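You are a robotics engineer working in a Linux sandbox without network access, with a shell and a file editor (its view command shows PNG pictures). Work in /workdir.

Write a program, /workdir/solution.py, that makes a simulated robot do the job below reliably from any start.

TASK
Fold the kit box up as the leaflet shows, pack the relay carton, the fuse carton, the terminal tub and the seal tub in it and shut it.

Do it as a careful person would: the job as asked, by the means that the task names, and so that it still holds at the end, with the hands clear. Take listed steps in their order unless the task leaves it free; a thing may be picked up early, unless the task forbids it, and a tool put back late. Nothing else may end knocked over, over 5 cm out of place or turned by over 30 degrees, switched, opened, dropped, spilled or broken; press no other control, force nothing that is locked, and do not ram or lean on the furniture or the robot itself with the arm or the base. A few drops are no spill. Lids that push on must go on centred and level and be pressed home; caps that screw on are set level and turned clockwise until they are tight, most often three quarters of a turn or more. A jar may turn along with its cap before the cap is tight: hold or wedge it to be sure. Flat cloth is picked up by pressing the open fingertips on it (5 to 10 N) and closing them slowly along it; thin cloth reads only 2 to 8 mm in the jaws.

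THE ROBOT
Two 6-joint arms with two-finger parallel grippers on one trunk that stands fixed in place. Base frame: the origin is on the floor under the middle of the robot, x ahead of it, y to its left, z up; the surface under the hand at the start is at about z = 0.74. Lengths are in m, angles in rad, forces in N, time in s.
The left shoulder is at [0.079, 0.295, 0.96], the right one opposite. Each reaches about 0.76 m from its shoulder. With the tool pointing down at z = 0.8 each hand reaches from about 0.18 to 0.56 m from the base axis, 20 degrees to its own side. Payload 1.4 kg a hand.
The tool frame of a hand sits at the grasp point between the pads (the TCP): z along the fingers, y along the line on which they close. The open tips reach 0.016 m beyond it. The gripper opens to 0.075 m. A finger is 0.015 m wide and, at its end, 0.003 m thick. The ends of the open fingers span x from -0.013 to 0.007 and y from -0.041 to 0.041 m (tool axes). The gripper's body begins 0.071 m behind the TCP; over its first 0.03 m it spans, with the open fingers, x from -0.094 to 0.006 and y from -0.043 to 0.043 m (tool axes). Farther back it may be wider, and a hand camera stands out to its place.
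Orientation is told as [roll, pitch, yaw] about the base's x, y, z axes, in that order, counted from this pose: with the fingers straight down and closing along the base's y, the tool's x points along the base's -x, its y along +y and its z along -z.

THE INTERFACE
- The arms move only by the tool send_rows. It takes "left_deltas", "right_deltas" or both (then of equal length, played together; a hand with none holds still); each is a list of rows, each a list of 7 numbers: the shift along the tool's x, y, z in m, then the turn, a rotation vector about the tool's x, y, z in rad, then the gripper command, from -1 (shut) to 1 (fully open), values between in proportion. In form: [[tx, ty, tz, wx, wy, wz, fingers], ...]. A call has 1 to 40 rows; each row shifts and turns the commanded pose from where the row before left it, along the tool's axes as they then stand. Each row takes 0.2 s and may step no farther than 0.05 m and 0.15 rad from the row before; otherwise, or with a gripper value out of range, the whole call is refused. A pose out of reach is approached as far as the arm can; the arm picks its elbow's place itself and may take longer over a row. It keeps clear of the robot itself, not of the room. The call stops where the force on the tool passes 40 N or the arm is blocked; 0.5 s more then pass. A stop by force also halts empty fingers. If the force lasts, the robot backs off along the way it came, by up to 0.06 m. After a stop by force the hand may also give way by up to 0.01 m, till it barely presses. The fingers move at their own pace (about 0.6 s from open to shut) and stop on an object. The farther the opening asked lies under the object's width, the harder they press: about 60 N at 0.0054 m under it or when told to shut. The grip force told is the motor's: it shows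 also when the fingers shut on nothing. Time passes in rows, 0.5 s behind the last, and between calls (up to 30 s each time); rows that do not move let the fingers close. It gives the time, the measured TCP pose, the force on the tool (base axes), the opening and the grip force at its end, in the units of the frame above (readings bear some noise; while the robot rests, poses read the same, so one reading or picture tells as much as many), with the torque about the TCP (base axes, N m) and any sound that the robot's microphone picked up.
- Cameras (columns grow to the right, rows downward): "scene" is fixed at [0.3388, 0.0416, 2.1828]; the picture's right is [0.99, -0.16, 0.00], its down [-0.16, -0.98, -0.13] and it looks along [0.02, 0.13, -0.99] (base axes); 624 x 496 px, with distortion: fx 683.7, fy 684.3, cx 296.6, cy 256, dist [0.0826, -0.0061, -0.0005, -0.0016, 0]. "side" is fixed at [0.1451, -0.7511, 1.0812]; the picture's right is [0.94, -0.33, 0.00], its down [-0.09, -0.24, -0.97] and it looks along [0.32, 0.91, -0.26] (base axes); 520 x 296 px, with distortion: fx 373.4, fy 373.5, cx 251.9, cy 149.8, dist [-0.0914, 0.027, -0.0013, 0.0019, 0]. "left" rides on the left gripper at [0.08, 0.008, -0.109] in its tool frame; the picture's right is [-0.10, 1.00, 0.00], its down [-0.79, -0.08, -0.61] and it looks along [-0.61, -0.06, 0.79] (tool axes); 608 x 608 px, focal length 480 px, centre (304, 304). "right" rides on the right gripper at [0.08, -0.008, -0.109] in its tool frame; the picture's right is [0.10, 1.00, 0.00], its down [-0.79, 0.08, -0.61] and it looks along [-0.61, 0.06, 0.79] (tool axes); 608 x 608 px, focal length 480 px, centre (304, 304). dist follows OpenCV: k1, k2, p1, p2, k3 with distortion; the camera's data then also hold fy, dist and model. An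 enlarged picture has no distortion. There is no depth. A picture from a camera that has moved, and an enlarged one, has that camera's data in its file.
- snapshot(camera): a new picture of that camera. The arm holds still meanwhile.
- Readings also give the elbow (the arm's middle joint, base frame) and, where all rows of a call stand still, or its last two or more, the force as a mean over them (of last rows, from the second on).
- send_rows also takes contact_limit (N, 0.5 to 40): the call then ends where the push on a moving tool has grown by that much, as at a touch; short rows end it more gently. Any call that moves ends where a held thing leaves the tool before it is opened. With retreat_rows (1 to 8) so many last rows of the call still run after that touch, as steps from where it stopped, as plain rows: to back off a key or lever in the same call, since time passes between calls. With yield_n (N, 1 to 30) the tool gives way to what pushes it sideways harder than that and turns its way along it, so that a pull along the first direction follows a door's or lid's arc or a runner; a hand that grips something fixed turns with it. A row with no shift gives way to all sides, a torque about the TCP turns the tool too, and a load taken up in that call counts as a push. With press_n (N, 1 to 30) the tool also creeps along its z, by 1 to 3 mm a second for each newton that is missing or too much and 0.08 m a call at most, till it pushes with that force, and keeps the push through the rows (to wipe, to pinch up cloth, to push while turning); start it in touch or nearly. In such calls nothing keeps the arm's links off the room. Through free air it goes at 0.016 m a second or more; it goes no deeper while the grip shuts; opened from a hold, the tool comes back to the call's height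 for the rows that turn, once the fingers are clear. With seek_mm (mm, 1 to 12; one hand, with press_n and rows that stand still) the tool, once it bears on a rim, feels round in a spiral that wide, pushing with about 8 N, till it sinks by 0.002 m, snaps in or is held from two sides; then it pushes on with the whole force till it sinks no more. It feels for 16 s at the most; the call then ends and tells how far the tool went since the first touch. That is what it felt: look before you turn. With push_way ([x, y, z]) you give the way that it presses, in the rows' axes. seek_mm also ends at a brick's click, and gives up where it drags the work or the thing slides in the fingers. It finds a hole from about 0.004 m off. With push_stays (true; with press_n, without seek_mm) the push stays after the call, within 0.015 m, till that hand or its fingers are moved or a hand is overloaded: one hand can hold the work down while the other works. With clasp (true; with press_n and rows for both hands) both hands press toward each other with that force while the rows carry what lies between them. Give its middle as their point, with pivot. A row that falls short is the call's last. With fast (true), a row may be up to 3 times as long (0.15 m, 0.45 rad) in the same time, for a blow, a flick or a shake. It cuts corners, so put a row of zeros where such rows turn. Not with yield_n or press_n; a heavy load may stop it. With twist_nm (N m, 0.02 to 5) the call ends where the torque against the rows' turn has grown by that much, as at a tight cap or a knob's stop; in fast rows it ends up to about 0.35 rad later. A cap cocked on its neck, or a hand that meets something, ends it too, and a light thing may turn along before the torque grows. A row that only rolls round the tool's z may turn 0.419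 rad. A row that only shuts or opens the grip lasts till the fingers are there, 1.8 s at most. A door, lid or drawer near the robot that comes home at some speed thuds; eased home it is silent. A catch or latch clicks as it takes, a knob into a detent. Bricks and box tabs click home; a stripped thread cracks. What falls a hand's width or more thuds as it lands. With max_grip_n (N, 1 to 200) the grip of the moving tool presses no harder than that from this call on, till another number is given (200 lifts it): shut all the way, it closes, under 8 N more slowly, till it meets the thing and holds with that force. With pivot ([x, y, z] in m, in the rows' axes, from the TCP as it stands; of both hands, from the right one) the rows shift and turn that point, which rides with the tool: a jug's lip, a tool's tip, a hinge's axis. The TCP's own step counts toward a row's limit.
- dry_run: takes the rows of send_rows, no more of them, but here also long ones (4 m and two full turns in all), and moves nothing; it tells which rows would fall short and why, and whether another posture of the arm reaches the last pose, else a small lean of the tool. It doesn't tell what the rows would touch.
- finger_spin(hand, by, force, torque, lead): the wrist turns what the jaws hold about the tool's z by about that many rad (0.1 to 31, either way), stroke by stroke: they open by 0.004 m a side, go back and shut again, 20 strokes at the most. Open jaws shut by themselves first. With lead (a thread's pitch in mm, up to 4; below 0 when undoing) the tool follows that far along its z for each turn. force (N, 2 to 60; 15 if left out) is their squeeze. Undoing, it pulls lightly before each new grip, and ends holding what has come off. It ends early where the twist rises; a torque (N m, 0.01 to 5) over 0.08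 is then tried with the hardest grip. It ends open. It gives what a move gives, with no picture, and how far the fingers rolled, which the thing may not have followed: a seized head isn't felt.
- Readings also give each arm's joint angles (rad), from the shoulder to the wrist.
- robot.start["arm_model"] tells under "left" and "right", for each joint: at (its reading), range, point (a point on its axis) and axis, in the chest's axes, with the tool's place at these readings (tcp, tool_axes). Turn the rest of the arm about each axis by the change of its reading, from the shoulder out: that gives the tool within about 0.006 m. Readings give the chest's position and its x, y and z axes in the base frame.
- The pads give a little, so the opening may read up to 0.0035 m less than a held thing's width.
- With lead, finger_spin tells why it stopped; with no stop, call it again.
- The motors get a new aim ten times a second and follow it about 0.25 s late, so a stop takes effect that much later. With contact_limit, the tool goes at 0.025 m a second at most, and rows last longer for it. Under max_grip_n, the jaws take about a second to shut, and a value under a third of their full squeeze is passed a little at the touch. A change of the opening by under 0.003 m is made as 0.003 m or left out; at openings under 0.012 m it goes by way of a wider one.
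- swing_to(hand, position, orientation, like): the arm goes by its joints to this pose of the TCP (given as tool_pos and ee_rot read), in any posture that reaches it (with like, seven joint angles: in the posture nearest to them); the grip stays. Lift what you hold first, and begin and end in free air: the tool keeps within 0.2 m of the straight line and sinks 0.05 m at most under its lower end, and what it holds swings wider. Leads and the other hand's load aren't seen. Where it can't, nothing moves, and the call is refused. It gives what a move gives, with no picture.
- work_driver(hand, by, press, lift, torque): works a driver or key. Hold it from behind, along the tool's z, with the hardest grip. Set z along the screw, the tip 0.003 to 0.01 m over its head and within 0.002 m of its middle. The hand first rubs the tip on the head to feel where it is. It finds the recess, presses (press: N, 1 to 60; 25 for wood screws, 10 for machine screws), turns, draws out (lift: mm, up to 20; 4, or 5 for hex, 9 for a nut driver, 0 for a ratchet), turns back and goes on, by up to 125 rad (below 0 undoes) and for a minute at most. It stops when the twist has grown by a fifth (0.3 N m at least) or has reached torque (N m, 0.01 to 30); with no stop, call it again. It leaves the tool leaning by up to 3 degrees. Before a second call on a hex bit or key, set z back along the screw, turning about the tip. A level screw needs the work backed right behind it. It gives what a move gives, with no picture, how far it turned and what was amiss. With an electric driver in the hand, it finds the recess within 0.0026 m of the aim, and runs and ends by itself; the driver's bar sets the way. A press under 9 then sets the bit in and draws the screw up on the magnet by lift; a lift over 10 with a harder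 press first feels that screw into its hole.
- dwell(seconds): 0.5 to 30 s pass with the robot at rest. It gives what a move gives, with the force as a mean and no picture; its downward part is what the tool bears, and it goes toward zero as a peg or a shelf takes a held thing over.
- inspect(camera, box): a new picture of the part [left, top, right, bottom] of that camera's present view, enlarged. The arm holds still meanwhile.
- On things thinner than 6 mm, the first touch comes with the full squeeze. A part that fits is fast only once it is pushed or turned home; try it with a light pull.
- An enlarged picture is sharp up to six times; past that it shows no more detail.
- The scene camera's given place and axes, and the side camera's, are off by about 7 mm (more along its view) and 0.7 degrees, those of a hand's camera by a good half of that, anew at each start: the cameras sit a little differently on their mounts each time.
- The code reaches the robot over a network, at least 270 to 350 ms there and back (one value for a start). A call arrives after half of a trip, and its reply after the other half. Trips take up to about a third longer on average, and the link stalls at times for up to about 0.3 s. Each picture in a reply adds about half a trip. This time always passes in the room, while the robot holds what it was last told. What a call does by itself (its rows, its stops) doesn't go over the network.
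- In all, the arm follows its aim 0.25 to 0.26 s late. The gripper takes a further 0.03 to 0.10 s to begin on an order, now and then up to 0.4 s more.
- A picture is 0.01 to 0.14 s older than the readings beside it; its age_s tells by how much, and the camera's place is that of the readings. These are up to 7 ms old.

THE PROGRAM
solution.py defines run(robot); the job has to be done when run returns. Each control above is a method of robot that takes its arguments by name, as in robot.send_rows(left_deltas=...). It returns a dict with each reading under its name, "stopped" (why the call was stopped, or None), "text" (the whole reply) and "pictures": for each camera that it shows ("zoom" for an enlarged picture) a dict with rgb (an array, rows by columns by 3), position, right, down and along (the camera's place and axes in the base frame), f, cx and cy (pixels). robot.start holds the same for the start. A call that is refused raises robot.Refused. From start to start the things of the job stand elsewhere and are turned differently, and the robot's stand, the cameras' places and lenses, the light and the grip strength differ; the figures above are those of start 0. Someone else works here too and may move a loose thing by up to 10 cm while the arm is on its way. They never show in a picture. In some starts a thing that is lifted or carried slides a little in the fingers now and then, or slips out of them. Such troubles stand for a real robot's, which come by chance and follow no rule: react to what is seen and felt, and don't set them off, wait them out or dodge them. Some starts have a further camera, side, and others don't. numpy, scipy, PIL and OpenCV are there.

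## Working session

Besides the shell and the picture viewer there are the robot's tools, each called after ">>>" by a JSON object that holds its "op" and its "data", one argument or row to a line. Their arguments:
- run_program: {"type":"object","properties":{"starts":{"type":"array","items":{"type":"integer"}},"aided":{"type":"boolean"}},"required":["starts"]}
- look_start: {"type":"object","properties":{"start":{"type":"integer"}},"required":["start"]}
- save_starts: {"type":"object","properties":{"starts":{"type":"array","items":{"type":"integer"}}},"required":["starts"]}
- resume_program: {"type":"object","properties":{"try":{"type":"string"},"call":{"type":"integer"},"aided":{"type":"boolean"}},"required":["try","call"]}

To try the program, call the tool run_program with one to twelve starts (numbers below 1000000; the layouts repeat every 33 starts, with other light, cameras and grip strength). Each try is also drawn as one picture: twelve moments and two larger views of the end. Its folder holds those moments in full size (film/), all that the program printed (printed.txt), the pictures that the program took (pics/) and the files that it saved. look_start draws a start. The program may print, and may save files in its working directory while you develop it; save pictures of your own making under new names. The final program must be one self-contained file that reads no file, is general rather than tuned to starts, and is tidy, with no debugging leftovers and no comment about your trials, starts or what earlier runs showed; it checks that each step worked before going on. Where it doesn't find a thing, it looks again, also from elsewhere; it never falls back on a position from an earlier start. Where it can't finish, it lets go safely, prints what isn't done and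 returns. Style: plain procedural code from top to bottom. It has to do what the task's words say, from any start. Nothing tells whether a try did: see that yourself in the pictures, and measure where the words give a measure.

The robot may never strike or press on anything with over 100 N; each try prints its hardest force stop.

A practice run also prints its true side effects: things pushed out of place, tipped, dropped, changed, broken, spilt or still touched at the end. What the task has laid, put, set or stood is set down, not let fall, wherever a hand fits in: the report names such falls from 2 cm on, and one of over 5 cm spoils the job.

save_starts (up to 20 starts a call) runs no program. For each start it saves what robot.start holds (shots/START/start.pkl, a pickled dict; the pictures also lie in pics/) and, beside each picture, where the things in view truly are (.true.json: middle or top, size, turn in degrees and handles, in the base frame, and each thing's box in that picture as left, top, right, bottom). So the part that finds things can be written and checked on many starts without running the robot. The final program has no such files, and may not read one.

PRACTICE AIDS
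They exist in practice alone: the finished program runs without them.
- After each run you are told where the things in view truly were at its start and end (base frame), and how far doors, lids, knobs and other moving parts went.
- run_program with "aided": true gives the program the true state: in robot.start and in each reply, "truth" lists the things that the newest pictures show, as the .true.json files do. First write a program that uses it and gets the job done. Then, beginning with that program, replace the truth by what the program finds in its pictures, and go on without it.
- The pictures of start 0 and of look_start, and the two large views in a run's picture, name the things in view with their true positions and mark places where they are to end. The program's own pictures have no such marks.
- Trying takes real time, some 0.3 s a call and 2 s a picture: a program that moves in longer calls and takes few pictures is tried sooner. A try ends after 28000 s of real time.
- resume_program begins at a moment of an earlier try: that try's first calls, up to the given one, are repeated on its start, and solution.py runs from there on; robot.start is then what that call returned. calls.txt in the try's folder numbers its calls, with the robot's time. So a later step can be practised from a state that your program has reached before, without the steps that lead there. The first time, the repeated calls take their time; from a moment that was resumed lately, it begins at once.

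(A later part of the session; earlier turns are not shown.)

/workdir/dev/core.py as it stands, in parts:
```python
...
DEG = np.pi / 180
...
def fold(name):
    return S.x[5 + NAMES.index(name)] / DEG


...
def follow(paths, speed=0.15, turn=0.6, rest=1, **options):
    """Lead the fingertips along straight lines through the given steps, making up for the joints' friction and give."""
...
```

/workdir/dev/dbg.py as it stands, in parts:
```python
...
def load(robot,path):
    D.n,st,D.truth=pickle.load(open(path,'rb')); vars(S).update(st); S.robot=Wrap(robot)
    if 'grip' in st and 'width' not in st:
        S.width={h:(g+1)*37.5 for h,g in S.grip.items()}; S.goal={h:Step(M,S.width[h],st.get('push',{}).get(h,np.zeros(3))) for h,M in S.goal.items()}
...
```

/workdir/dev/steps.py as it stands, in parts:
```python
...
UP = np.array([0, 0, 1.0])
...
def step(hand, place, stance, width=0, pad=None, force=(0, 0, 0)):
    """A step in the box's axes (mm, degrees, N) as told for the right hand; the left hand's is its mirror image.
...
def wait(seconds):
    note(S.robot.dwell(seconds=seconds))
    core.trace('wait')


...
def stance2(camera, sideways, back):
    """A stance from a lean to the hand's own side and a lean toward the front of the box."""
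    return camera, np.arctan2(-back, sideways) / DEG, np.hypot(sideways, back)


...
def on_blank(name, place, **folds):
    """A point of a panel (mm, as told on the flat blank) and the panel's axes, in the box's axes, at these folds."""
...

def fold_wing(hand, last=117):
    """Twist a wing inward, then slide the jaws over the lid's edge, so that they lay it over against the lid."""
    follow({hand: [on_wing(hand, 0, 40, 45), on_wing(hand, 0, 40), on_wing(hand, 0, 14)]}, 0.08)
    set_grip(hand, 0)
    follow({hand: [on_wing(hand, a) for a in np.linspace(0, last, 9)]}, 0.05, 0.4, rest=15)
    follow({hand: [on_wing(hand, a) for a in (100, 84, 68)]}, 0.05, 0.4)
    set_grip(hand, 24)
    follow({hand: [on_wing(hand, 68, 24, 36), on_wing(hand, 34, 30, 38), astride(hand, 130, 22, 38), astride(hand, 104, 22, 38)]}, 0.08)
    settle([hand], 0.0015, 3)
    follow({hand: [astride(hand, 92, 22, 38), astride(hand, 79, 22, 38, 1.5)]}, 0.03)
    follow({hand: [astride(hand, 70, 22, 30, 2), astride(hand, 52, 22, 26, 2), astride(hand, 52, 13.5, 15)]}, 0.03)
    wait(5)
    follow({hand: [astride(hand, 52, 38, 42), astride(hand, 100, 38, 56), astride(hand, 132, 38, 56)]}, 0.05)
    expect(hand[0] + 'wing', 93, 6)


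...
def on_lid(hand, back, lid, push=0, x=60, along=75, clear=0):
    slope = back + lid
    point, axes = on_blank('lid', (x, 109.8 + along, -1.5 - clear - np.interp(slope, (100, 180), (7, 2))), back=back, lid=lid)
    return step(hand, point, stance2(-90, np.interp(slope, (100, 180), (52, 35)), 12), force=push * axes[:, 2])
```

```bash
cd /workdir && cat dev/dbg.py dev/exp.py solution.py tools/reh.py tools/last.sh; cat dev/fake.py
```

```text
"""development wrapper: logging, overlays, checkpoints"""
import pickle,os,time,json,sys
import core
from core import *
np.set_printoptions(precision=1,suppress=True,linewidth=190)
TRUE={'rside':'right side','lside':'left side','rfe':'right front ear','lfe':'left front ear','rbe':'right back ear','lbe':'left back ear','front':'front wall','top':'wall top','inner':'inner wall','back':'back wall','lid':'lid','rwing':'right lid wing','lwing':'left lid wing','flap':'lid flap'}
D=types.SimpleNamespace(strict=True,n=0,truth={},seen={},f=None,t0=time.time())
def log(*a):
    if D.f is None: D.f=open('log.txt','a')
    print('[%d]'%D.n,*a,file=D.f); D.f.flush()
class Wrap:
    def __init__(s,r): s.r=r; s.start=r.start; s.Refused=r.Refused; s.see(r.start)
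    def see(s,r):
        D.seen={t['name']:t for t in r.get('truth',[])} or D.seen; D.truth.update(D.seen)
    def __getattr__(s,k):
        def f(**kw):
            D.n+=1
            r=getattr(s.r,k)(**kw); s.see(r)
            if r.get('stopped'): log('STOPPED',r['stopped'])
            ex=[l for l in r['text'].split('\n') if not l.startswith(('clock','left_','right_','chest','left joints','right joints'))]
            if ex and k not in('inspect','snapshot','dry_run'): log('TEXT',str(ex)[:220])
            if k=='send_rows' and 'out of reach' in r['text'] and D.strict: raise SystemExit('short')
            return r
        return f
def tang(): return {n:D.seen['kit box '+m]['now'] for n,m in TRUE.items() if 'kit box '+m in D.seen}
def tbox():
    b=D.truth.get('kit box'); return (b['centre'],b['yaw'],b['tilt']) if b else None
def inbox(h): return inv(at(0,0,0,np.eye(3)))@tip(h)
def show(tag='',hands=HANDS):
    log(tag,*['%s %s F%s'%(h[0],inbox(h)[:3,3]*1000,np.array(S.now[h+'_wrist_force'])) for h in hands],' '.join('%s=%.0f'%kv for kv in tang().items() if abs(kv[1])>=1),tbox())
def overlay(camera,p,x=None,k=1,edges=True):
    x=S.x if x is None else x
    im=p['rgb'][:,:,::-1].copy(); C=camera_pose(camera,p,x); F=panel_frames(box_pose(x),x[FOLDS])
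    if k!=1: im=cv2.resize(im,None,fx=k,fy=k,interpolation=cv2.INTER_CUBIC)
    for i,o in enumerate(OUTLINES):
        P=apply(F[i],np.c_[o,np.zeros(len(o))])
        if ((P-C[:3,3])@C[:3,2]).min()>0.01: cv2.polylines(im,[np.round(((project(p,C,P)+0.5)*k-0.5)*16).astype(np.int32)],True,(0,255,255),1,cv2.LINE_AA,4)
    if edges:
        for u in card_edges(camera,p,C)[0]: im[int((u[1]+.5)*k),int((u[0]+.5)*k)]=(255,0,255)
    for h in HANDS:
        for s in(-1,1):
            u=project(p,C,apply(tip(h),[0.0055,s*(S.now[h+'_gripper_width']/2+.001),0])); cv2.circle(im,tuple(int(v) for v in np.clip((u+.5)*k,-999,9999)),2,(0,0,255),-1)
    return im
def state(): return {k:v for k,v in vars(S).items() if k!='robot'}
_absorb=core.absorb
def absorb_(camera,p,*a,**kw):
    os.makedirs('ov',exist_ok=True)
    st=state(); st['now']={k:v for k,v in S.now.items() if k!='pictures'}; st.pop('scene')
    pickle.dump((camera,p,a,kw,st,dict(D.seen)),open('ov/%03d.pkl'%D.n,'wb'))
    t0={h:inbox(h)[:3,3] for h in HANDS}; t=time.process_time()
    ok=_absorb(camera,p,*a,**kw); ta=tang()
    log('look',camera,ok,'fit %.2f n %d'%S.last_fit,'%.1fs'%(time.process_time()-t),'jump',*[(inbox(h)[:3,3]-t0[h])*1000 for h in HANDS if h==camera],'box',S.x[:2]*1000,'%.1f'%(S.x[5]/DEG),tboxs()," ".join('%s=%.0f~%.0f/%s'%(n,fold(n),S.P[5+NAMES.index(n),5+NAMES.index(n)]**.5/DEG,'%.0f'%ta[n] if n in ta else '?') for n in NAMES[1:] if abs(fold(n))>1.5 or abs(ta.get(n,0))>1.5))
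    cv2.imwrite('ov/%03d.jpg'%D.n,overlay(camera,p)); return ok
core.absorb=absorb=absorb_
_note=core.note
def note_(r):
    _note(r)
    if 'left_tool_pos' in r:
        with open('lag.pkl','ab') as f: pickle.dump((D.n,dict(S.aim),dict(S.q),{k:v for k,v in r.items() if k.startswith(('left_','right_','clock'))}),f)
core.note=note=note_
def save(name):
    pickle.dump((D.n,state(),D.truth),open('ck_%s.pkl'%name,'wb')); log('CHECKPOINT',name,'call',D.n,'clock',S.now['clock'],'real %.0f'%(time.time()-D.t0))
def load(robot,path):
    D.n,st,D.truth=pickle.load(open(path,'rb')); vars(S).update(st); S.robot=Wrap(robot)
    if 'grip' in st and 'width' not in st:
        S.width={h:(g+1)*37.5 for h,g in S.grip.items()}; S.goal={h:Step(M,S.width[h],st.get('push',{}).get(h,np.zeros(3))) for h,M in S.goal.items()}
def use_truth(doubt=1.0):
    for n,a in tang().items(): expect(n,a,doubt)
def lean_of(h):
    z=-inbox(h)[:3,2]; return np.array([np.arctan2(z[0],z[2]),np.arctan2(z[1],z[2])])/DEG
def status(hands=HANDS):
    B=inv(at(0,0,0,np.eye(3)))
    return ' '.join('%s%s e%s F%s w%.0f'%(h[0].upper(),inbox(h)[:3,3]*1000,(inbox(h)[:3,3]-(B@S.goal[h].pose)[:3,3])*1000 if h in S.goal else '',(rz(S.x[5]).T@np.array(S.now[h+'_wrist_force'])).round().astype(int),S.now[h+'_gripper_width']*1000) for h in hands)+' | '+' '.join('%s=%.0f'%kv for kv in tang().items() if abs(kv[1])>=1)+' '+tboxs()
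def tboxs():
    b=tbox(); return '(%.0f %.0f %.0f y%.0f t%.0f)'%(*(np.array(b[0])*1000),b[1],b[2]) if b else ''
_follow=core.follow
def follow_(paths,*a,**kw):
    r=_follow(paths,*a,**kw); log(sys._getframe(1).f_code.co_name,status(paths)); return r
core.follow=follow=follow_
def peek(tag=''):
    p=take_close(apply(box_pose(),[0,0.03,0.03]),0.2); cv2.imwrite('peek%03d.jpg'%D.n,p['rgb'][:,:,::-1]); log('peek',tag,status([]))

core.trace=lambda tag: log(tag,status([]),'t%.0f real %.0f'%(S.now['clock'],time.time()-D.t0))
from dbg import *
from steps import *
SG={'left':-1,'right':1}
def park(h): return Step(frame(DOWN,[0.30,-SG[h]*0.40,0.93]),75)
def margin(h,M):
    q=joints_for(h,M); bad=apart(fk(h,ik(h,M@inv(TIP))),M@inv(TIP))[0]
    return min((q-Q_LOW).min(),(Q_HIGH-q).min())-100*bad
def calibrate(robot):
    begin(Wrap(robot))
    follow({h:[park(h)] for h in HANDS},0.22)
    p=take('scene'); log('search',search_blank(p)); absorb('scene',p,8); look('scene',3)
    for h in HANDS:
        s=SG[h]
        for k,(x,y,z,cam,to,lean) in enumerate([(60,30,130,-60,-30,15),(60,10,110,-10,-90,10),(60,40,90,-100,0,25),(100,20,50,-80,0,35),(40,60,60,-50,-60,15)]):
            if s<0: x,cam,to=-x,-180-cam,180-to
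            M=at(x,y,z,attitude(cam,to,lean))
            log('margin %.2f'%margin(h,M))
            follow({h:[Step(M,75)]},0.2)
            p=take(h)
            if k<2: log('tips',absorb_fingertips(h,p),S.x[ARM[h]][LENS]*1000)
            absorb(h,p,30 if k==0 else 12,6)
        follow({h:[Step(shifted(M,[0,0,0.06]),75),park(h)]},0.22)
    save('cal')
import sys; sys.path.insert(0,'/workdir/dev')
from exp import *
def run(robot):
    load(robot,'/workdir/runs/041_start24/ck_raised.pkl')
    fold_wings_and_flap()
    stand_by('left'); stand_by('right')
    wait(2); peek(); save('open')
import sys; sys.path.insert(0,'/workdir/dev')
from fake import *
setup(*map(float,sys.argv[2:5])); F.verbose=len(sys.argv)>5
exec(sys.argv[1])
if not F.verbose: summary()
#!/bin/bash
d=$(ls -d /workdir/runs/* | tail -1); echo $d; sed -E "s/  */ /g; s/\[ /[/g; s/ \]/]/g; s/\.( |\])/\1/g; s/(${2:-zzz})=[-0-9~\/?]+ ?//g" $d/log.txt | cut -c1-${1:-200}
"""offline rehearsal: replaces follow/look by geometric checks"""
import sys,core,clash
from core import *
np.set_printoptions(precision=0,suppress=True,linewidth=190)
F=types.SimpleNamespace(rows=[],verbose=True,gaps=True,ignore=set())
def setup(x=0.41,y=0.0,yaw=-90):
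    start_estimate(); S.x[26:]=0; S.x[0],S.x[1],S.x[5]=x,y,yaw*DEG
    S.goal={'left':Step(frame(DOWN,[.3,.4,.9]),75),'right':Step(frame(DOWN,[.3,-.4,.9]),75)}; S.width={h:75 for h in HANDS}
    S.slack={h:np.zeros(6) for h in HANDS}; F.rows=[]
    S.robot=types.SimpleNamespace(dwell=lambda **k:{}); S.now={h+'_gripper_width':0.003 for h in HANDS}
def card_gap(A,N,skip=(),r=None):
    r=np.where(np.isin(N,('fore','wrist','nose')),0.032,0)
    Fr=panel_frames(box_pose(),S.x[FOLDS]); best=(9,'','')
    for i,o in enumerate(OUTLINES):
        if NAMES[i] in skip or (abs(Fr[i][2,2])>0.999 and apply(Fr[i],[*o[0],0])[2]<TABLE+.005): continue
        L=apply(inv(Fr[i]),A); k=np.nonzero((abs(L[:,2])<0.05)&(L[:,:2]>o.min(0)-.05).all(1)&(L[:,:2]<o.max(0)+.05).all(1))[0]
        if not len(k): continue
        L=L[k]; d=np.where(within(o,L[:,:2]),abs(L[:,2]),cKDTree(RIM_POINT[RIM_PANEL==i]).query(L)[0])-CARD/2-r[k]; j=d.argmin(); best=min(best,(d[j],N[k[j]],NAMES[i]))
    return best
def follow(paths,speed=0,turn=0,rest=1,**o):
    n=max(map(len,paths.values())); jm=(9,);gp=(9,);mx=(9,);mz=(9,);cg=(9,'','',0)
    for k in range(n):
        new={h:p[min(k,len(p)-1)] for h,p in paths.items()}
        far=max(apart(S.goal[h].pose,v.pose)[0] for h,v in new.items())
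        for s in ((0.33,.66,1) if far>0.04 else (1,)):
            M={h:between(S.goal[h].pose,new[h].pose,s) if h in new else S.goal[h].pose for h in HANDS}; q={h:ik(h,M[h]@inv(TIP)) for h in HANDS}
            W={h:S.goal[h].width+s*(new[h].width-S.goal[h].width) if h in new else S.goal[h].width for h in HANDS}
            for h in new:
                bad=apart(fk(h,q[h]),M[h]@inv(TIP))[0]; qq=q[h]+push_torques(h,q[h],new[h].force)/STIFFNESS
                m=np.minimum(qq-Q_LOW,Q_HIGH-qq); m[2]=min(m[2],qq[2]+1.33-0.25); jm=min(jm,(m.min()-bad*10,h[0]+str(m.argmin()+1),k))
                if F.gaps:
                    A,N,r=clash.arm(h,q[h],W[h]); i=(A[:,0]-r+9*(A[:,2]-r>0.885)).argmin(); mx=min(mx,(A[i,0]-r[i],N[i]))
                    i=(A[:,2]+9*(N=='finger')).argmin(); mz=min(mz,(A[i,2]-TABLE,N[i]))
                    cg=min(cg,(*card_gap(A,N,F.ignore),k))
            if F.gaps:
                gp=min(gp,(*clash.gap(q['left'],W['left'],q['right'],W['right']),k))
                f={h:S.goal[h].force+s*(new.get(h,S.goal[h]).force-S.goal[h].force) for h in HANDS}
                if max(np.linalg.norm(v) for v in f.values())>1:
                    c={h:q[h]+push_torques(h,q[h],f[h])/STIFFNESS for h in HANDS}; g=clash.gap(c['left'],W['left'],c['right'],W['right']); gp=min(gp,(g[0],'CMD '+g[1],g[2],k))
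        for h in new: S.goal[h]=new[h]
    name=sys._getframe(1).f_code.co_name; F.rows.append((name,jm,gp,mx,mz,cg))
    if F.verbose: line(name+' '+'+'.join(h[0] for h in paths),jm,gp,mx,mz,cg)
def line(name,jm,gp,mx,mz,cg):
    print('%-14s j %.2f %s@%d'%(name,*jm),*(['gap %.0f %s/%s@%d'%(gp[0]*1000,*gp[1:]),'x %.0f %s'%(mx[0]*1000,mx[1]),'z %.0f %s'%(mz[0]*1000,mz[1]),'card %.0f %s/%s@%d'%(cg[0]*1000,*cg[1:]) if cg[0]<0.03 else ''] if F.gaps else []))
def summary():
    out={}
    for name,*r in F.rows: out[name]=[min(a,b) for a,b in zip(r,out.get(name,r))]
    for name,r in out.items(): line(name,*r)
def folds(**k):
    for n,a in k.items(): expect(n,a,1)
def ears(): folds(rside=72,lside=72,rfe=82,lfe=82,rbe=82,lbe=82)
def tray(): folds(rside=90,lside=90,rfe=90,lfe=90,rbe=82,lbe=82,front=90,top=90,inner=90)
core.follow=follow; core.look=lambda *a,**k:True; core.settle=lambda *a,**k:0; core.tip=lambda h:S.goal[h].pose; core.note=lambda r:None
def set_grip(h,w,**k): S.goal[h]=S.goal[h]._replace(width=w)
core.set_grip=set_grip
core.trace=lambda t:None
import steps
from steps import *
def clear(h,st,skip=()):
    q=ik(h,st.pose@inv(TIP)); A,N,r=clash.arm(h,q,st.width); return card_gap(A,N,skip)
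def jm(h,st):
    M=st.pose@inv(TIP); q=ik(h,M); m=np.minimum(q-Q_LOW,Q_HIGH-q); m[2]=min(m[2],q[2]+1.33-0.25); return m.min()-10*apart(fk(h,q),M)[0],m.argmin()+1
def low(h,st):
    q=ik(h,st.pose@inv(TIP)); A,N,r=clash.arm(h,q,st.width); return (A[:,2]+9*(N=='finger')).min()-TABLE,(A[:,0]-r+9*(A[:,2]-r>0.885)).min()
```

```bash
cd /workdir && sed -n 395,420p dev/core.py; cat dev/clash.py; ls; ls runs | tail -20
```

```text
                cv2.polylines(mask, [hull], True, 1, int(2 + 0.004 * picture['f'] / depth.mean()))
    return mask > 0


def sample(image, points):
    return map_coordinates(image, [points[..., 1], points[..., 0]], order=1, mode='nearest')


def card_mask(red, blue, light):
    return (red > 0.06) & (red < 0.5) & (blue < -0.15) & (blue > -0.75) & (light > 0.25)


def card_edges(camera, picture, C):
    """Points, to a fraction of a pixel, where card meets bench, and the normals that point off the card."""
    image, red, blue, light = hues(camera, picture)
    card = card_mask(red, blue, light)
    warm = (cv2.GaussianBlur(red, (0, 0), 0.7) > 0).astype(np.uint8)
    ys, xs = np.nonzero(warm - cv2.erode(warm, np.array([[0, 1, 0], [1, 1, 1], [0, 1, 0]], np.uint8)))
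    smooth = cv2.GaussianBlur(np.clip(red, -0.25, 0.25), (0, 0), 1.3)
    n = -unit(np.stack([cv2.Sobel(smooth, -1, 1, 0)[ys, xs], cv2.Sobel(smooth, -1, 0, 1)[ys, xs]], 1))
    u = np.stack([xs, ys], 1) + 0.5 * n
    keep = ((sample(card.astype(np.float32), u - 3 * n) > 0.5) & (sample(red, u + 3 * n) < -0.08)
            & ~hands_mask(camera, picture, C)[ys, xs] & (u > 4).all(1) & (u < np.array(red.shape[::-1]) - 5).all(1))
    u, n = u[keep][::2], n[keep][::2]
    steps = np.arange(-3, 3.1, 0.5)
    profile = sample(image[..., 0] - image[..., 1] * np.exp(S.cast.get(camera, (0,))[0] - 0.25),
"""offline clearance model (dev only)"""
from core import *
from scipy.spatial import ConvexHull
from functools import lru_cache
def fill(part,step=0.006):
    h=ConvexHull(part,qhull_options='QJ'); out=[]
    for t in part[h.simplices]:
        n=int(max(np.linalg.norm(t-np.roll(t,1,0),axis=1))/step)+1
        a,b=np.meshgrid(np.arange(n+1),np.arange(n+1)); k=a+b<=n
        out.append(t[0]+np.outer(a[k]/n,t[1]-t[0])+np.outer(b[k]/n,t[2]-t[0]))
    P=np.vstack(out); return P[np.unique((P/step*1.5).round(),axis=0,return_index=True)[1]]
def lump(xs,ys,zs): return np.array([(x,y,z) for x in xs for y in ys for z in zs],float)*MM
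@lru_cache(None)
def cloud(w):
    parts=gripper_parts(w*MM)[3:]
    P=[fill(p,0.003) for p in parts]; names=['finger']*len(P)
    for n,p in (('body',lump((-100,6),(-43,43),(-68,-92))),('motor',lump((-73,-15),(-29,29),(-92,-200))),('stalk',lump((-15,70),(-8,8),(-120,-135))),('cam',lump((68,102),(-18,18),(-103,-138)))):
        P.append(fill(p)); names.append(n)
    return np.vstack(P),np.concatenate([[n]*len(p) for n,p in zip(names,P)])
def arm(h,q,w):
    M,pts,ax=links(h,q); P,N=cloud(round(w)); P=apply(M,P)
    s=np.linspace(0,1,25)[:,None]
    rods=np.vstack([pts[2]+s*(pts[3]-pts[2]),pts[3]+s[::3]*(pts[4]-pts[3]),pts[4]-s[::3]*ax[4]*0.068])
    return np.vstack([P,rods]),np.r_[N,['fore']*25,['wrist']*9,['nose']*9],np.r_[np.zeros(len(P)),[0.035]*25,[0.035]*18]
def gap(qL,wL,qR,wR):
    A,NA,rA=arm('left',qL,wL); B,NB,rB=arm('right',qR,wR); best=(9,)
    for k in (rB==0,rB>0):
        d,i=cKDTree(B[k]).query(A); d=d-rA-rB[k][i]-0.012*(rA>0)-0.012*(rB[k][i]>0); j=d.argmin(); best=min(best,(d[j],NA[j],NB[k][i[j]]))
    return best
dev
pics
runs
shots
solution.py
start0
tools
view
039_start24
040_start24
041_start24
042_start24
043_start24
044_start24
045_start24
046_start10
046_start29
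046_start3
046_start8
047_start24
048_start24
049_start24
050_start24
051_start24
052_start24
053_start24
054_start24
055_start24
```

```bash
cd /workdir && sed -i 's/def fold_wing(hand, last=117)/def fold_wing(hand, last=113)/; s/for a in (100, 84, 68)\]/for a in (96, 80, 64)]/; s/on_wing(hand, 68, 24, 36)/on_wing(hand, 64, 24, 36)/' dev/steps.py && python3 tools/reh.py "tray(); folds(back=48,lid=20); S.goal['left']=step('left',(32,-12,3),stance2(20,26,14)); S.goal['right']=step('right',(170,100,100),stance2(-90,52,12)); fold_wings_and_flap()" 0.39 0 -90
```

```text
take_lid       j 0.61 r5@2 gap 96 nose/finger@2 x 211 fore z 118 cam card -1 finger/flap@1
lift_hand      j 0.87 l3@0 gap 84 nose/body@1 x 276 body z 59 body card 10 finger/inner@0
fold_wings_and_flap j 0.58 l4@0 gap 112 body/finger@0 x 178 fore z 139 body 
fold_wing      j 0.38 l5@0 gap 38 nose/body@8 x 266 cam z 48 cam card 1 finger/lwing@1
hand_over_flap j 0.23 r4@0 gap 88 finger/finger@1 x 203 fore z 88 cam card 14 finger/lwing@1
hold_floor     j 0.78 l3@1 gap 68 nose/body@0 x 276 body z 58 body card 9 finger/lside@0
fold_flap      j 0.39 r4@0 gap 35 nose/body@1 x 90 fore z 92 body card -1 finger/rwing@11
```

>>> {"op": "resume_program", "data": {
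  "try": "041_start24",
  "call": 168,
  "aided": true
}}

```text
start 24: the program ran to its end; ended at 629 s after 54 calls; force stops 0; side effects: none; picture: runs/056_start24/film.png
truly, at the start (base frame, m): kit box middle [0.393, 0.037, 0.741], turned -81.0 degrees; relay carton middle [0.569, 0.239, 0.755], turned -139.0 degrees; kit box inside top [0.395, 0.038, 0.743], turned -81.0 degrees; fuse carton middle [0.562, 0.323, 0.75], turned -135.0 degrees; terminal tub middle [0.363, -0.221, 0.753], turned -41.0 degrees; seal tub middle [0.435, -0.215, 0.751], turned 36.0 degrees; kit box right front ear middle [0.321, -0.084, 0.741], turned to -0.0 degrees (shut 90.0, open 0.0); kit box right side middle [0.411, -0.069, 0.741], turned to 0.0 degrees (shut 90.0, open 0.0); kit box front wall middle [0.306, 0.023, 0.741], turned to -0.0 degrees (shut 90.0, open 0.0); kit box wall top middle [0.281, 0.019, 0.741], turned to -0.0 degrees (shut 90.0, open 0.0); kit box inner wall middle [0.257, 0.015, 0.741], turned to -0.0 degrees (shut 90.0, open 0.0); kit box right back ear middle [0.497, -0.055, 0.741], turned to 0.0 degrees (shut 90.0, open 0.0); kit box back wall middle [0.48, 0.052, 0.741], turned to -0.0 degrees (shut 90.0, open 0.0); kit box left front ear middle [0.286, 0.129, 0.741], turned to -0.0 degrees (shut 90.0, open 0.0); kit box left side middle [0.375, 0.144, 0.741], turned to 0.0 degrees (shut 90.0, open 0.0); kit box right lid wing middle [0.581, -0.031, 0.741], turned to 0.0 degrees (shut 90.0, open 0.0)
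truly, at the end (base frame, m): kit box middle [0.392, 0.004, 0.741], turned -89.0 degrees; relay carton middle [0.569, 0.239, 0.755], turned -139.0 degrees; kit box inside top [0.394, 0.004, 0.743], turned -89.0 degrees; fuse carton middle [0.562, 0.323, 0.75], turned -135.0 degrees; terminal tub middle [0.363, -0.221, 0.753], turned -41.0 degrees; seal tub middle [0.435, -0.215, 0.751], turned 36.0 degrees; kit box right side middle [0.394, -0.083, 0.763], turned to 88.7 degrees (shut 90.0, open 0.0); kit box left side middle [0.391, 0.09, 0.763], turned to 91.7 degrees (shut 90.0, open 0.0); kit box right lid wing middle [0.508, -0.075, 0.835], turned to 92.0 degrees (shut 90.0, open 0.0); kit box left lid wing middle [0.505, 0.088, 0.835], turned to 90.6 degrees (shut 90.0, open 0.0); kit box right back ear middle [0.457, -0.057, 0.763], turned to 88.5 degrees (shut 90.0, open 0.0); kit box left back ear middle [0.456, 0.067, 0.762], turned to 87.8 degrees (shut 90.0, open 0.0); kit box right front ear middle [0.33, -0.056, 0.764], turned to 89.5 degrees (shut 90.0, open 0.0); kit box wall top middle [0.329, 0.003, 0.785], turned to 83.3 degrees (shut 90.0, open 0.0); kit box inner wall middle [0.333, 0.004, 0.764], turned to 95.7 degrees (shut 90.0, open 0.0); kit box front wall middle [0.326, 0.003, 0.763], turned to 89.4 degrees (shut 90.0, open 0.0)
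truly, parts that move: kit box right front ear turns from 90 (shut) to 0 (open) degrees: -0 at the start, -0 to 89.5 on the way, 89.5 at the end; kit box right side turns from 90 (shut) to 0 (open) degrees: 0 at the start, 0 to 88.7 on the way, 88.7 at the end; kit box front wall turns from 90 (shut) to 0 (open) degrees: -0 at the start, -0 to 89.4 on the way, 89.4 at the end; kit box wall top turns from 90 (shut) to 0 (open) degrees: -0 at the start, -0 to 83.3 on the way, 83.3 at the end; kit box inner wall turns from 90 (shut) to 0 (open) degrees: -0 at the start, -0 to 95.7 on the way, 95.7 at the end; kit box right back ear turns from 90 (shut) to 0 (open) degrees: 0 at the start, 0 to 88.7 on the way, 88.5 at the end; kit box back wall turns from 90 (shut) to 0 (open) degrees: -0 at the start, -0 to 61.4 on the way, 43.2 at the end; kit box left front ear turns from 90 (shut) to 0 (open) degrees: -0 at the start, -0 to -0 on the way, -0 at the end
```

```bash
cd /workdir && tools/last.sh 170 'rside|lside|rfe|lfe|front|top|inner|rbe|lbe'
```

```text
/workdir/runs/056_start24
[169] take_lid R[97.9 134.1 162.6] e[1 0.9 -4.6] F[1 1 -2] w60 | back=48 rwing=2 flap=-1 (395 5 741 y-89 t0)
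[170] look right True fit 0.81 n 207 0.1s jump [-0.4 0.1 0.9] box [388.3 3.4] -89.3 (395 5 741 y-89 t0) back=50~1/48 lid=19~1/?
[171] take_lid R[54 94.5 144.8] e[2 -1.3 -4.1] F[0 2 -1] w16 | back=60 lid=23 rwing=2 (395 5 741 y-89 t0)
[173] lift_hand L[-29 -9.5 84] e[-0.3 0.5 -1] F[0 -1 -2] w0 | back=61 lid=25 rwing=2 (395 5 742 y-89 t0)
[174] fold_wings_and_flap L[-170.1 -1.4 97.8] e[-0.1 -1.4 -2.2] F[1 -3 -1] w0 | back=61 lid=24 rwing=2 (395 5 742 y-89 t0)
[175] fold_wing L[-100.8 90.9 103.2] e[-0.8 -1.8 -1.9] F[-2 2 0] w14 | back=61 lid=24 rwing=2 (394 6 742 y-89 t0)
[178] fold_wing L[-76.2 75.2 103.3] e[-1 -1.2 -2.9] F[-4 -1 1] w2 | back=60 lid=25 rwing=2 lwing=113 (396 5 742 y-90 t0)
[179] fold_wing L[-89.9 75.2 102.9] e[0.1 -1.6 -3.2] F[2 2 -1] w2 | back=60 lid=25 rwing=2 lwing=64 (395 5 742 y-90 t0)
[181] fold_wing L[-104 85.6 88.9] e[-0 -3.4 -4.3] F[-2 5 -3] w39 | back=61 lid=25 rwing=2 lwing=64 (395 5 742 y-90 t0)
[185] fold_wing L[-83.1 87.7 88.6] e[-4.1 -1.3 -4.6] F[-3 3 -2] w39 | back=61 lid=25 rwing=2 lwing=95 (394 3 742 y-90 t0)
[186] fold_wing L[-61.4 84 85.9] e[-9.4 -2 -7.6] F[-1 -2 0] w13 | back=60 lid=25 rwing=2 lwing=154 (392 0 742 y-90 t0)
[187] wait | back=60 lid=25 rwing=2 lwing=154 (393 0 742 y-90 t0) t522 real 109
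[188] fold_wing L[-133.5 82 91.6] e[-1.5 0 -2.1] F[1 -4 0] w56 | back=60 lid=25 rwing=2 lwing=91 (391 3 742 y-89 t0)
[189] hand_over_flap L[-51.9 93.5 145.5] e[0.1 -2.4 -3.4] F[-1 -2 1] w14 | back=60 lid=25 rwing=2 lwing=91 (391 3 742 y-89 t0)
[192] hand_over_flap R[109.9 98.3 185.4] e[0.6 -0.4 -3.6] F[0 -3 -2] w30 | back=60 lid=26 rwing=2 lwing=91 (393 3 742 y-89 t0)
[193] fold_wing R[99.3 90.7 100.8] e[-0.7 -2 -4.2] F[1 3 -1] w14 | back=59 lid=26 rwing=2 lwing=91 (393 3 742 y-89 t0)
[196] fold_wing R[80.8 75 101.4] e[5.6 -1.4 -4.8] F[5 -2 0] w2 | back=59 lid=26 rwing=113 lwing=91 (392 1 742 y-90 t0)
[197] fold_wing R[94.9 75.9 100.1] e[4.9 -0.9 -6] F[-4 3 -3] w2 | back=59 lid=26 rwing=64 lwing=91 (391 2 742 y-90 t1)
[199] fold_wing R[105.6 88 89.4] e[1.6 -0.9 -3.9] F[1 4 -1] w39 | back=59 lid=27 rwing=64 lwing=91 (392 1 742 y-89 t0)
[201] fold_wing R[85 86.7 87.1] e[6 -2.3 -6.2] F[3 4 -2] w39 | back=58 lid=27 rwing=98 lwing=91 (392 2 742 y-89 t0)
[202] fold_wing R[60 84.2 86] e[8 -1.8 -7.4] F[2 -4 0] w14 | back=57 lid=28 rwing=156 lwing=91 (392 5 742 y-89 t0)
[203] wait | back=57 lid=28 rwing=156 lwing=91 (392 5 742 y-89 t0) t571 real 210
[204] fold_wing R[133.1 82.6 92.9] e[1.1 0.6 -0.8] F[-3 -3 -1] w56 | back=57 lid=28 rwing=92 lwing=91 (392 5 741 y-89 t0)
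[205] hand_over_flap R[52.4 97.7 187.5] e[2.4 -0.7 1.6] F[0 0 0] w14 | back=57 lid=29 rwing=92 lwing=91 (392 5 741 y-89 t0)
[208] hand_over_flap L[-111.2 98.7 184] e[-1.8 0.1 -5] F[0 -1 0] w30 | back=58 lid=27 rwing=92 lwing=91 (392 4 742 y-89 t0)
[209] fold_wings_and_flap L[-170.3 -1.6 118.6] e[-0.3 -1.6 -1.4] F[0 6 0] w0 | back=58 lid=27 rwing=92 lwing=91 (392 5 742 y-89 t0)
[210] hold_floor L[-38.3 -14.6 14.8] e[-2.3 -2.6 -3.2] F[0 0 2] w0 | back=58 lid=27 rwing=92 lwing=91 flap=1 (392 5 742 y-89 t0)
[211] hold_floor L[-44.9 -20 -1.2] e[-8.9 -8 -4.2] F[-3 -2 25] w0 | back=60 lid=25 rwing=92 lwing=91 flap=1 (392 5 742 y-89 t0)
[212] fold_flap R[52.3 171.6 108.5] e[2.3 -1 -5.1] F[0 0 2] w2 | back=23 lid=18 rwing=92 flap=119 (392 5 741 y-89 t0)
[213] wait | back=23 lid=18 rwing=92 flap=119 (392 5 741 y-89 t0) t606 real 260
[214] fold_flap R[54.5 133.4 156] e[4.5 0.2 -5.1] F[0 0 0] w2 | back=43 lid=18 rwing=92 flap=72 (392 5 741 y-89 t0)
[216] fold_flap R[85.2 108.8 187.7] e[2.4 1.6 -0.7] F[-1 3 0] w18 | back=43 rwing=92 flap=70 (392 4 741 y-89 t0)
[217] lift_hand L[-38 -14.1 84.3] e[-2 -2.1 -0.7] F[1 0 -2] w0 | back=43 lid=18 rwing=92 lwing=91 flap=70 (392 4 741 y-89 t0)
[218] stand_by L[-170.7 -0.7 83.6] e[-0.7 -0.7 -1.4] F[0 -7 0] w0 | lid=18 rwing=92 lwing=91 flap=70 (392 4 741 y-89 t0)
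[219] lift_hand R[84.6 107.7 186.6] e[1.8 0.4 -1.9] F[-1 3 -1] w18 | lid=18 rwing=92 lwing=91 flap=70 (392 4 741 y-89 t0)
[220] stand_by R[171.6 2.5 81.8] e[1.6 2.5 -3.2] F[1 -4 0] w0 | back=43 rwing=92 lwing=91 (392 4 741 y-89 t0)
[221] wait | back=43 rwing=92 lwing=91 (392 4 741 y-89 t0) t628 real 286
[222] peek | back=43 rwing=92 lwing=91 (392 4 741 y-89 t0)
[222] CHECKPOINT open call 222 clock 628.2 real 287
```

```bash
cd /workdir; ls runs/056_start24 runs/056_start24/film; python3 - <<'E'
import json
t=json.load(open('/workdir/shots/24/pics/000_scene.true.json'))
for x in t['things']:
    if 'kit box' not in x['name'] or 'inside' in x['name']: print(x)
E
```

```text
runs/056_start24:
calls.txt
ck_open.pkl
film
film.png
lag.pkl
log.txt
ov
peek222.jpg
pics
printed.txt
solution.py

runs/056_start24/film:
00_466s.png
01_496s.png
02_496s.png
03_525s.png
04_525s.png
05_554s.png
06_554s.png
07_583s.png
08_583s.png
09_615s.png
10_615s.png
11_629s.png
{'name': 'relay carton', 'centre': [0.569, 0.239, 0.755], 'size': [0.046, 0.034, 0.03], 'yaw': -139.0, 'tilt': 0, 'foot_top_z': [0.74, 0.77], 'box': [215, 193, 242, 224]}
{'name': 'kit box inside', 'top': [0.395, 0.038, 0.743], 'size': [0.146, 0.096], 'yaw': -81.0}
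{'name': 'fuse carton', 'centre': [0.562, 0.323, 0.75], 'size': [0.055, 0.032, 0.02], 'yaw': -135.0, 'tilt': 0, 'foot_top_z': [0.74, 0.76], 'box': [173, 195, 203, 225]}
{'name': 'terminal tub', 'centre': [0.363, -0.221, 0.753], 'size': [0.04, 0.04, 0.026], 'yaw': -41.0, 'tilt': 0, 'foot_top_z': [0.74, 0.766], 'box': [443, 311, 466, 332]}
{'name': 'seal tub', 'centre': [0.435, -0.215, 0.751], 'size': [0.036, 0.036, 0.022], 'yaw': 36.0, 'tilt': 0, 'foot_top_z': [0.74, 0.762]}
```

View /workdir/runs/056_start24/film.png

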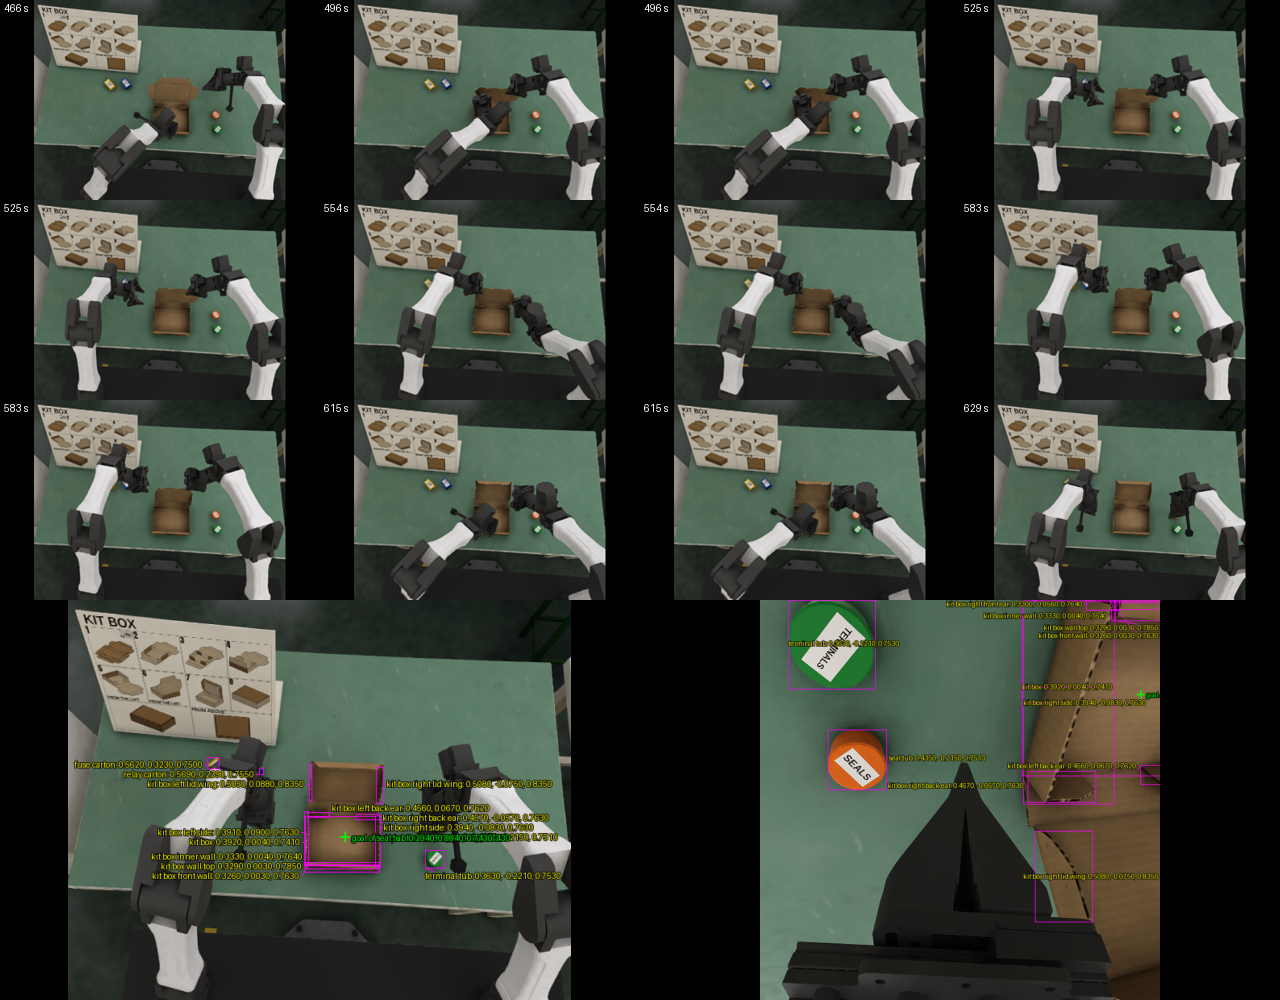

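```bash
cd /workdir && cat >> dev/steps.py <<'E'


def on_corner(hand, gape, flap, wider=0, above=0, push=0):
    """The open jaws astride the fold between lid and flap, one fingertip on each."""
    folds = {'back': 90, 'lid': 90 - gape, 'flap': flap}
    upper, _ = on_blank('lid', (35, 208, -1.5), **folds)
    lower, axes = on_blank('flap', (35, 253, -1.5), **folds)
    across = upper - lower
    return step(hand, (upper + lower) / 2 + UP * above, stance2(0, 12, np.arctan2(across[2], across[1]) / DEG),
                np.linalg.norm(across) + wider, force=push * axes[:, 2])


def shut_lid():
    def before(y, z):
        return step('left', (30, y, z), stance2(0, 25, 15), 0)

    def behind(y, z):
        return step('right', (50, y, z), stance2(-90, 35, 3), 0)

    def pressing(gape, width, lean, push=0):
        point, _ = on_blank('lid', (35, 208, -1.5), back=90, lid=90 - gape)
        return step('left', point, stance2(0, 12, lean), width, 90, (0, 0, -push))
    back, lid = fold('back'), fold('lid')
    follow({'left': [before(-90, 85), before(-85, 22), before(-70, 22)],
            'right': [on_lid('right', back, lid, x=140, clear=15), on_lid('right', back, lid, clear=15)]}, 0.1)
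    follow({'right': [on_lid('right', b, a) for b, a in ((back, lid), (60, 25), (75, 30), (90, 36), (90, 47), (90, 58))]}, 0.05)
    follow({'left': [before(-100, 30), before(-100, 125), on_corner('left', 32, 70, 6, 25), on_corner('left', 32, 70, 6, 4)]}, 0.1)
    follow({'left': [on_corner('left', 24, 70, 4)]}, 0.04)
    follow({'right': [on_lid('right', 90, 58, clear=15), behind(95, 80), behind(90, 20)]}, 0.1)
    follow({'right': [behind(73, 20)]}, 0.03)
    follow({'left': [on_corner('left', 23, a, push=f) for a, f in ((80, 1), (90, 2), (100, 3), (110, 3.5))]}, 0.03)
    follow({'left': [on_corner('left', g, a, push=3.5) for g, a in ((17, 108), (11, 104))]}, 0.03)
    follow({'left': [pressing(10, 40, 20), pressing(6, 52, 8), pressing(0, 52, 0, 2)]}, 0.03)
    follow({'left': [pressing(-2, 52, 0, 5)]}, 0.03)
    wait(10)
    follow({'left': [pressing(0, 52, 0), pressing(25, 52, 0)]}, 0.03)
E
python3 tools/reh.py "tray(); folds(back=43,lid=18,rwing=92,lwing=92,flap=70); stand_by('left'); stand_by('right'); F.ignore={'lid','flap','rwing','lwing','back'}; shut_lid()" 0.39 0 -90 v
```

```text
lift_hand l    j 0.47 l4@0 gap 545 fore/fore@0 x 80 fore z 244 body 
stand_by l     j 0.54 l4@0 gap 484 body/finger@0 x 324 finger z 155 body 
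lift_hand r    j 0.47 r4@0 gap 484 body/finger@0 x 80 fore z 244 body 
stand_by r     j 0.54 r4@0 gap 300 body/body@0 x 324 finger z 155 body 
shut_lid l+r   j 0.65 r5@0 gap 140 body/cam@2 x 231 body z 79 cam card -0 finger/front@2
shut_lid r     j 0.71 r5@0 gap 74 body/finger@5 x 276 cam z 108 body 
shut_lid l     j 0.60 l4@2 gap 42 finger/body@3 x 217 body z 87 cam card 30 finger/front@0
shut_lid l     j 0.92 l4@0 gap 39 finger/body@0 x 293 finger z 159 body 
shut_lid r     j 0.76 r3@1 gap 37 body/body@0 x 371 cam z 64 body card 14 finger/rbe@2
shut_lid r     j 0.97 r3@0 gap 76 nose/fore@0 x 354 cam z 64 body card -1 finger/rbe@0
shut_lid l     j 0.98 l3@3 gap 76 CMD finger/cam@3 x 274 finger z 134 body card 26 finger/inner@2
shut_lid l     j 0.82 l3@1 gap 70 CMD finger/cam@1 x 246 body z 99 body card 2 finger/inner@1
shut_lid l     j 0.92 l4@2 gap 59 finger/cam@2 x 259 finger z 118 body card 3 finger/top@0
shut_lid l     j 0.93 l4@0 gap 58 finger/cam@0 x 273 finger z 124 body card 16 finger/front@0
shut_lid l     j 0.77 l4@1 gap 59 finger/cam@0 x 273 finger z 127 body card 16 finger/front@0
```

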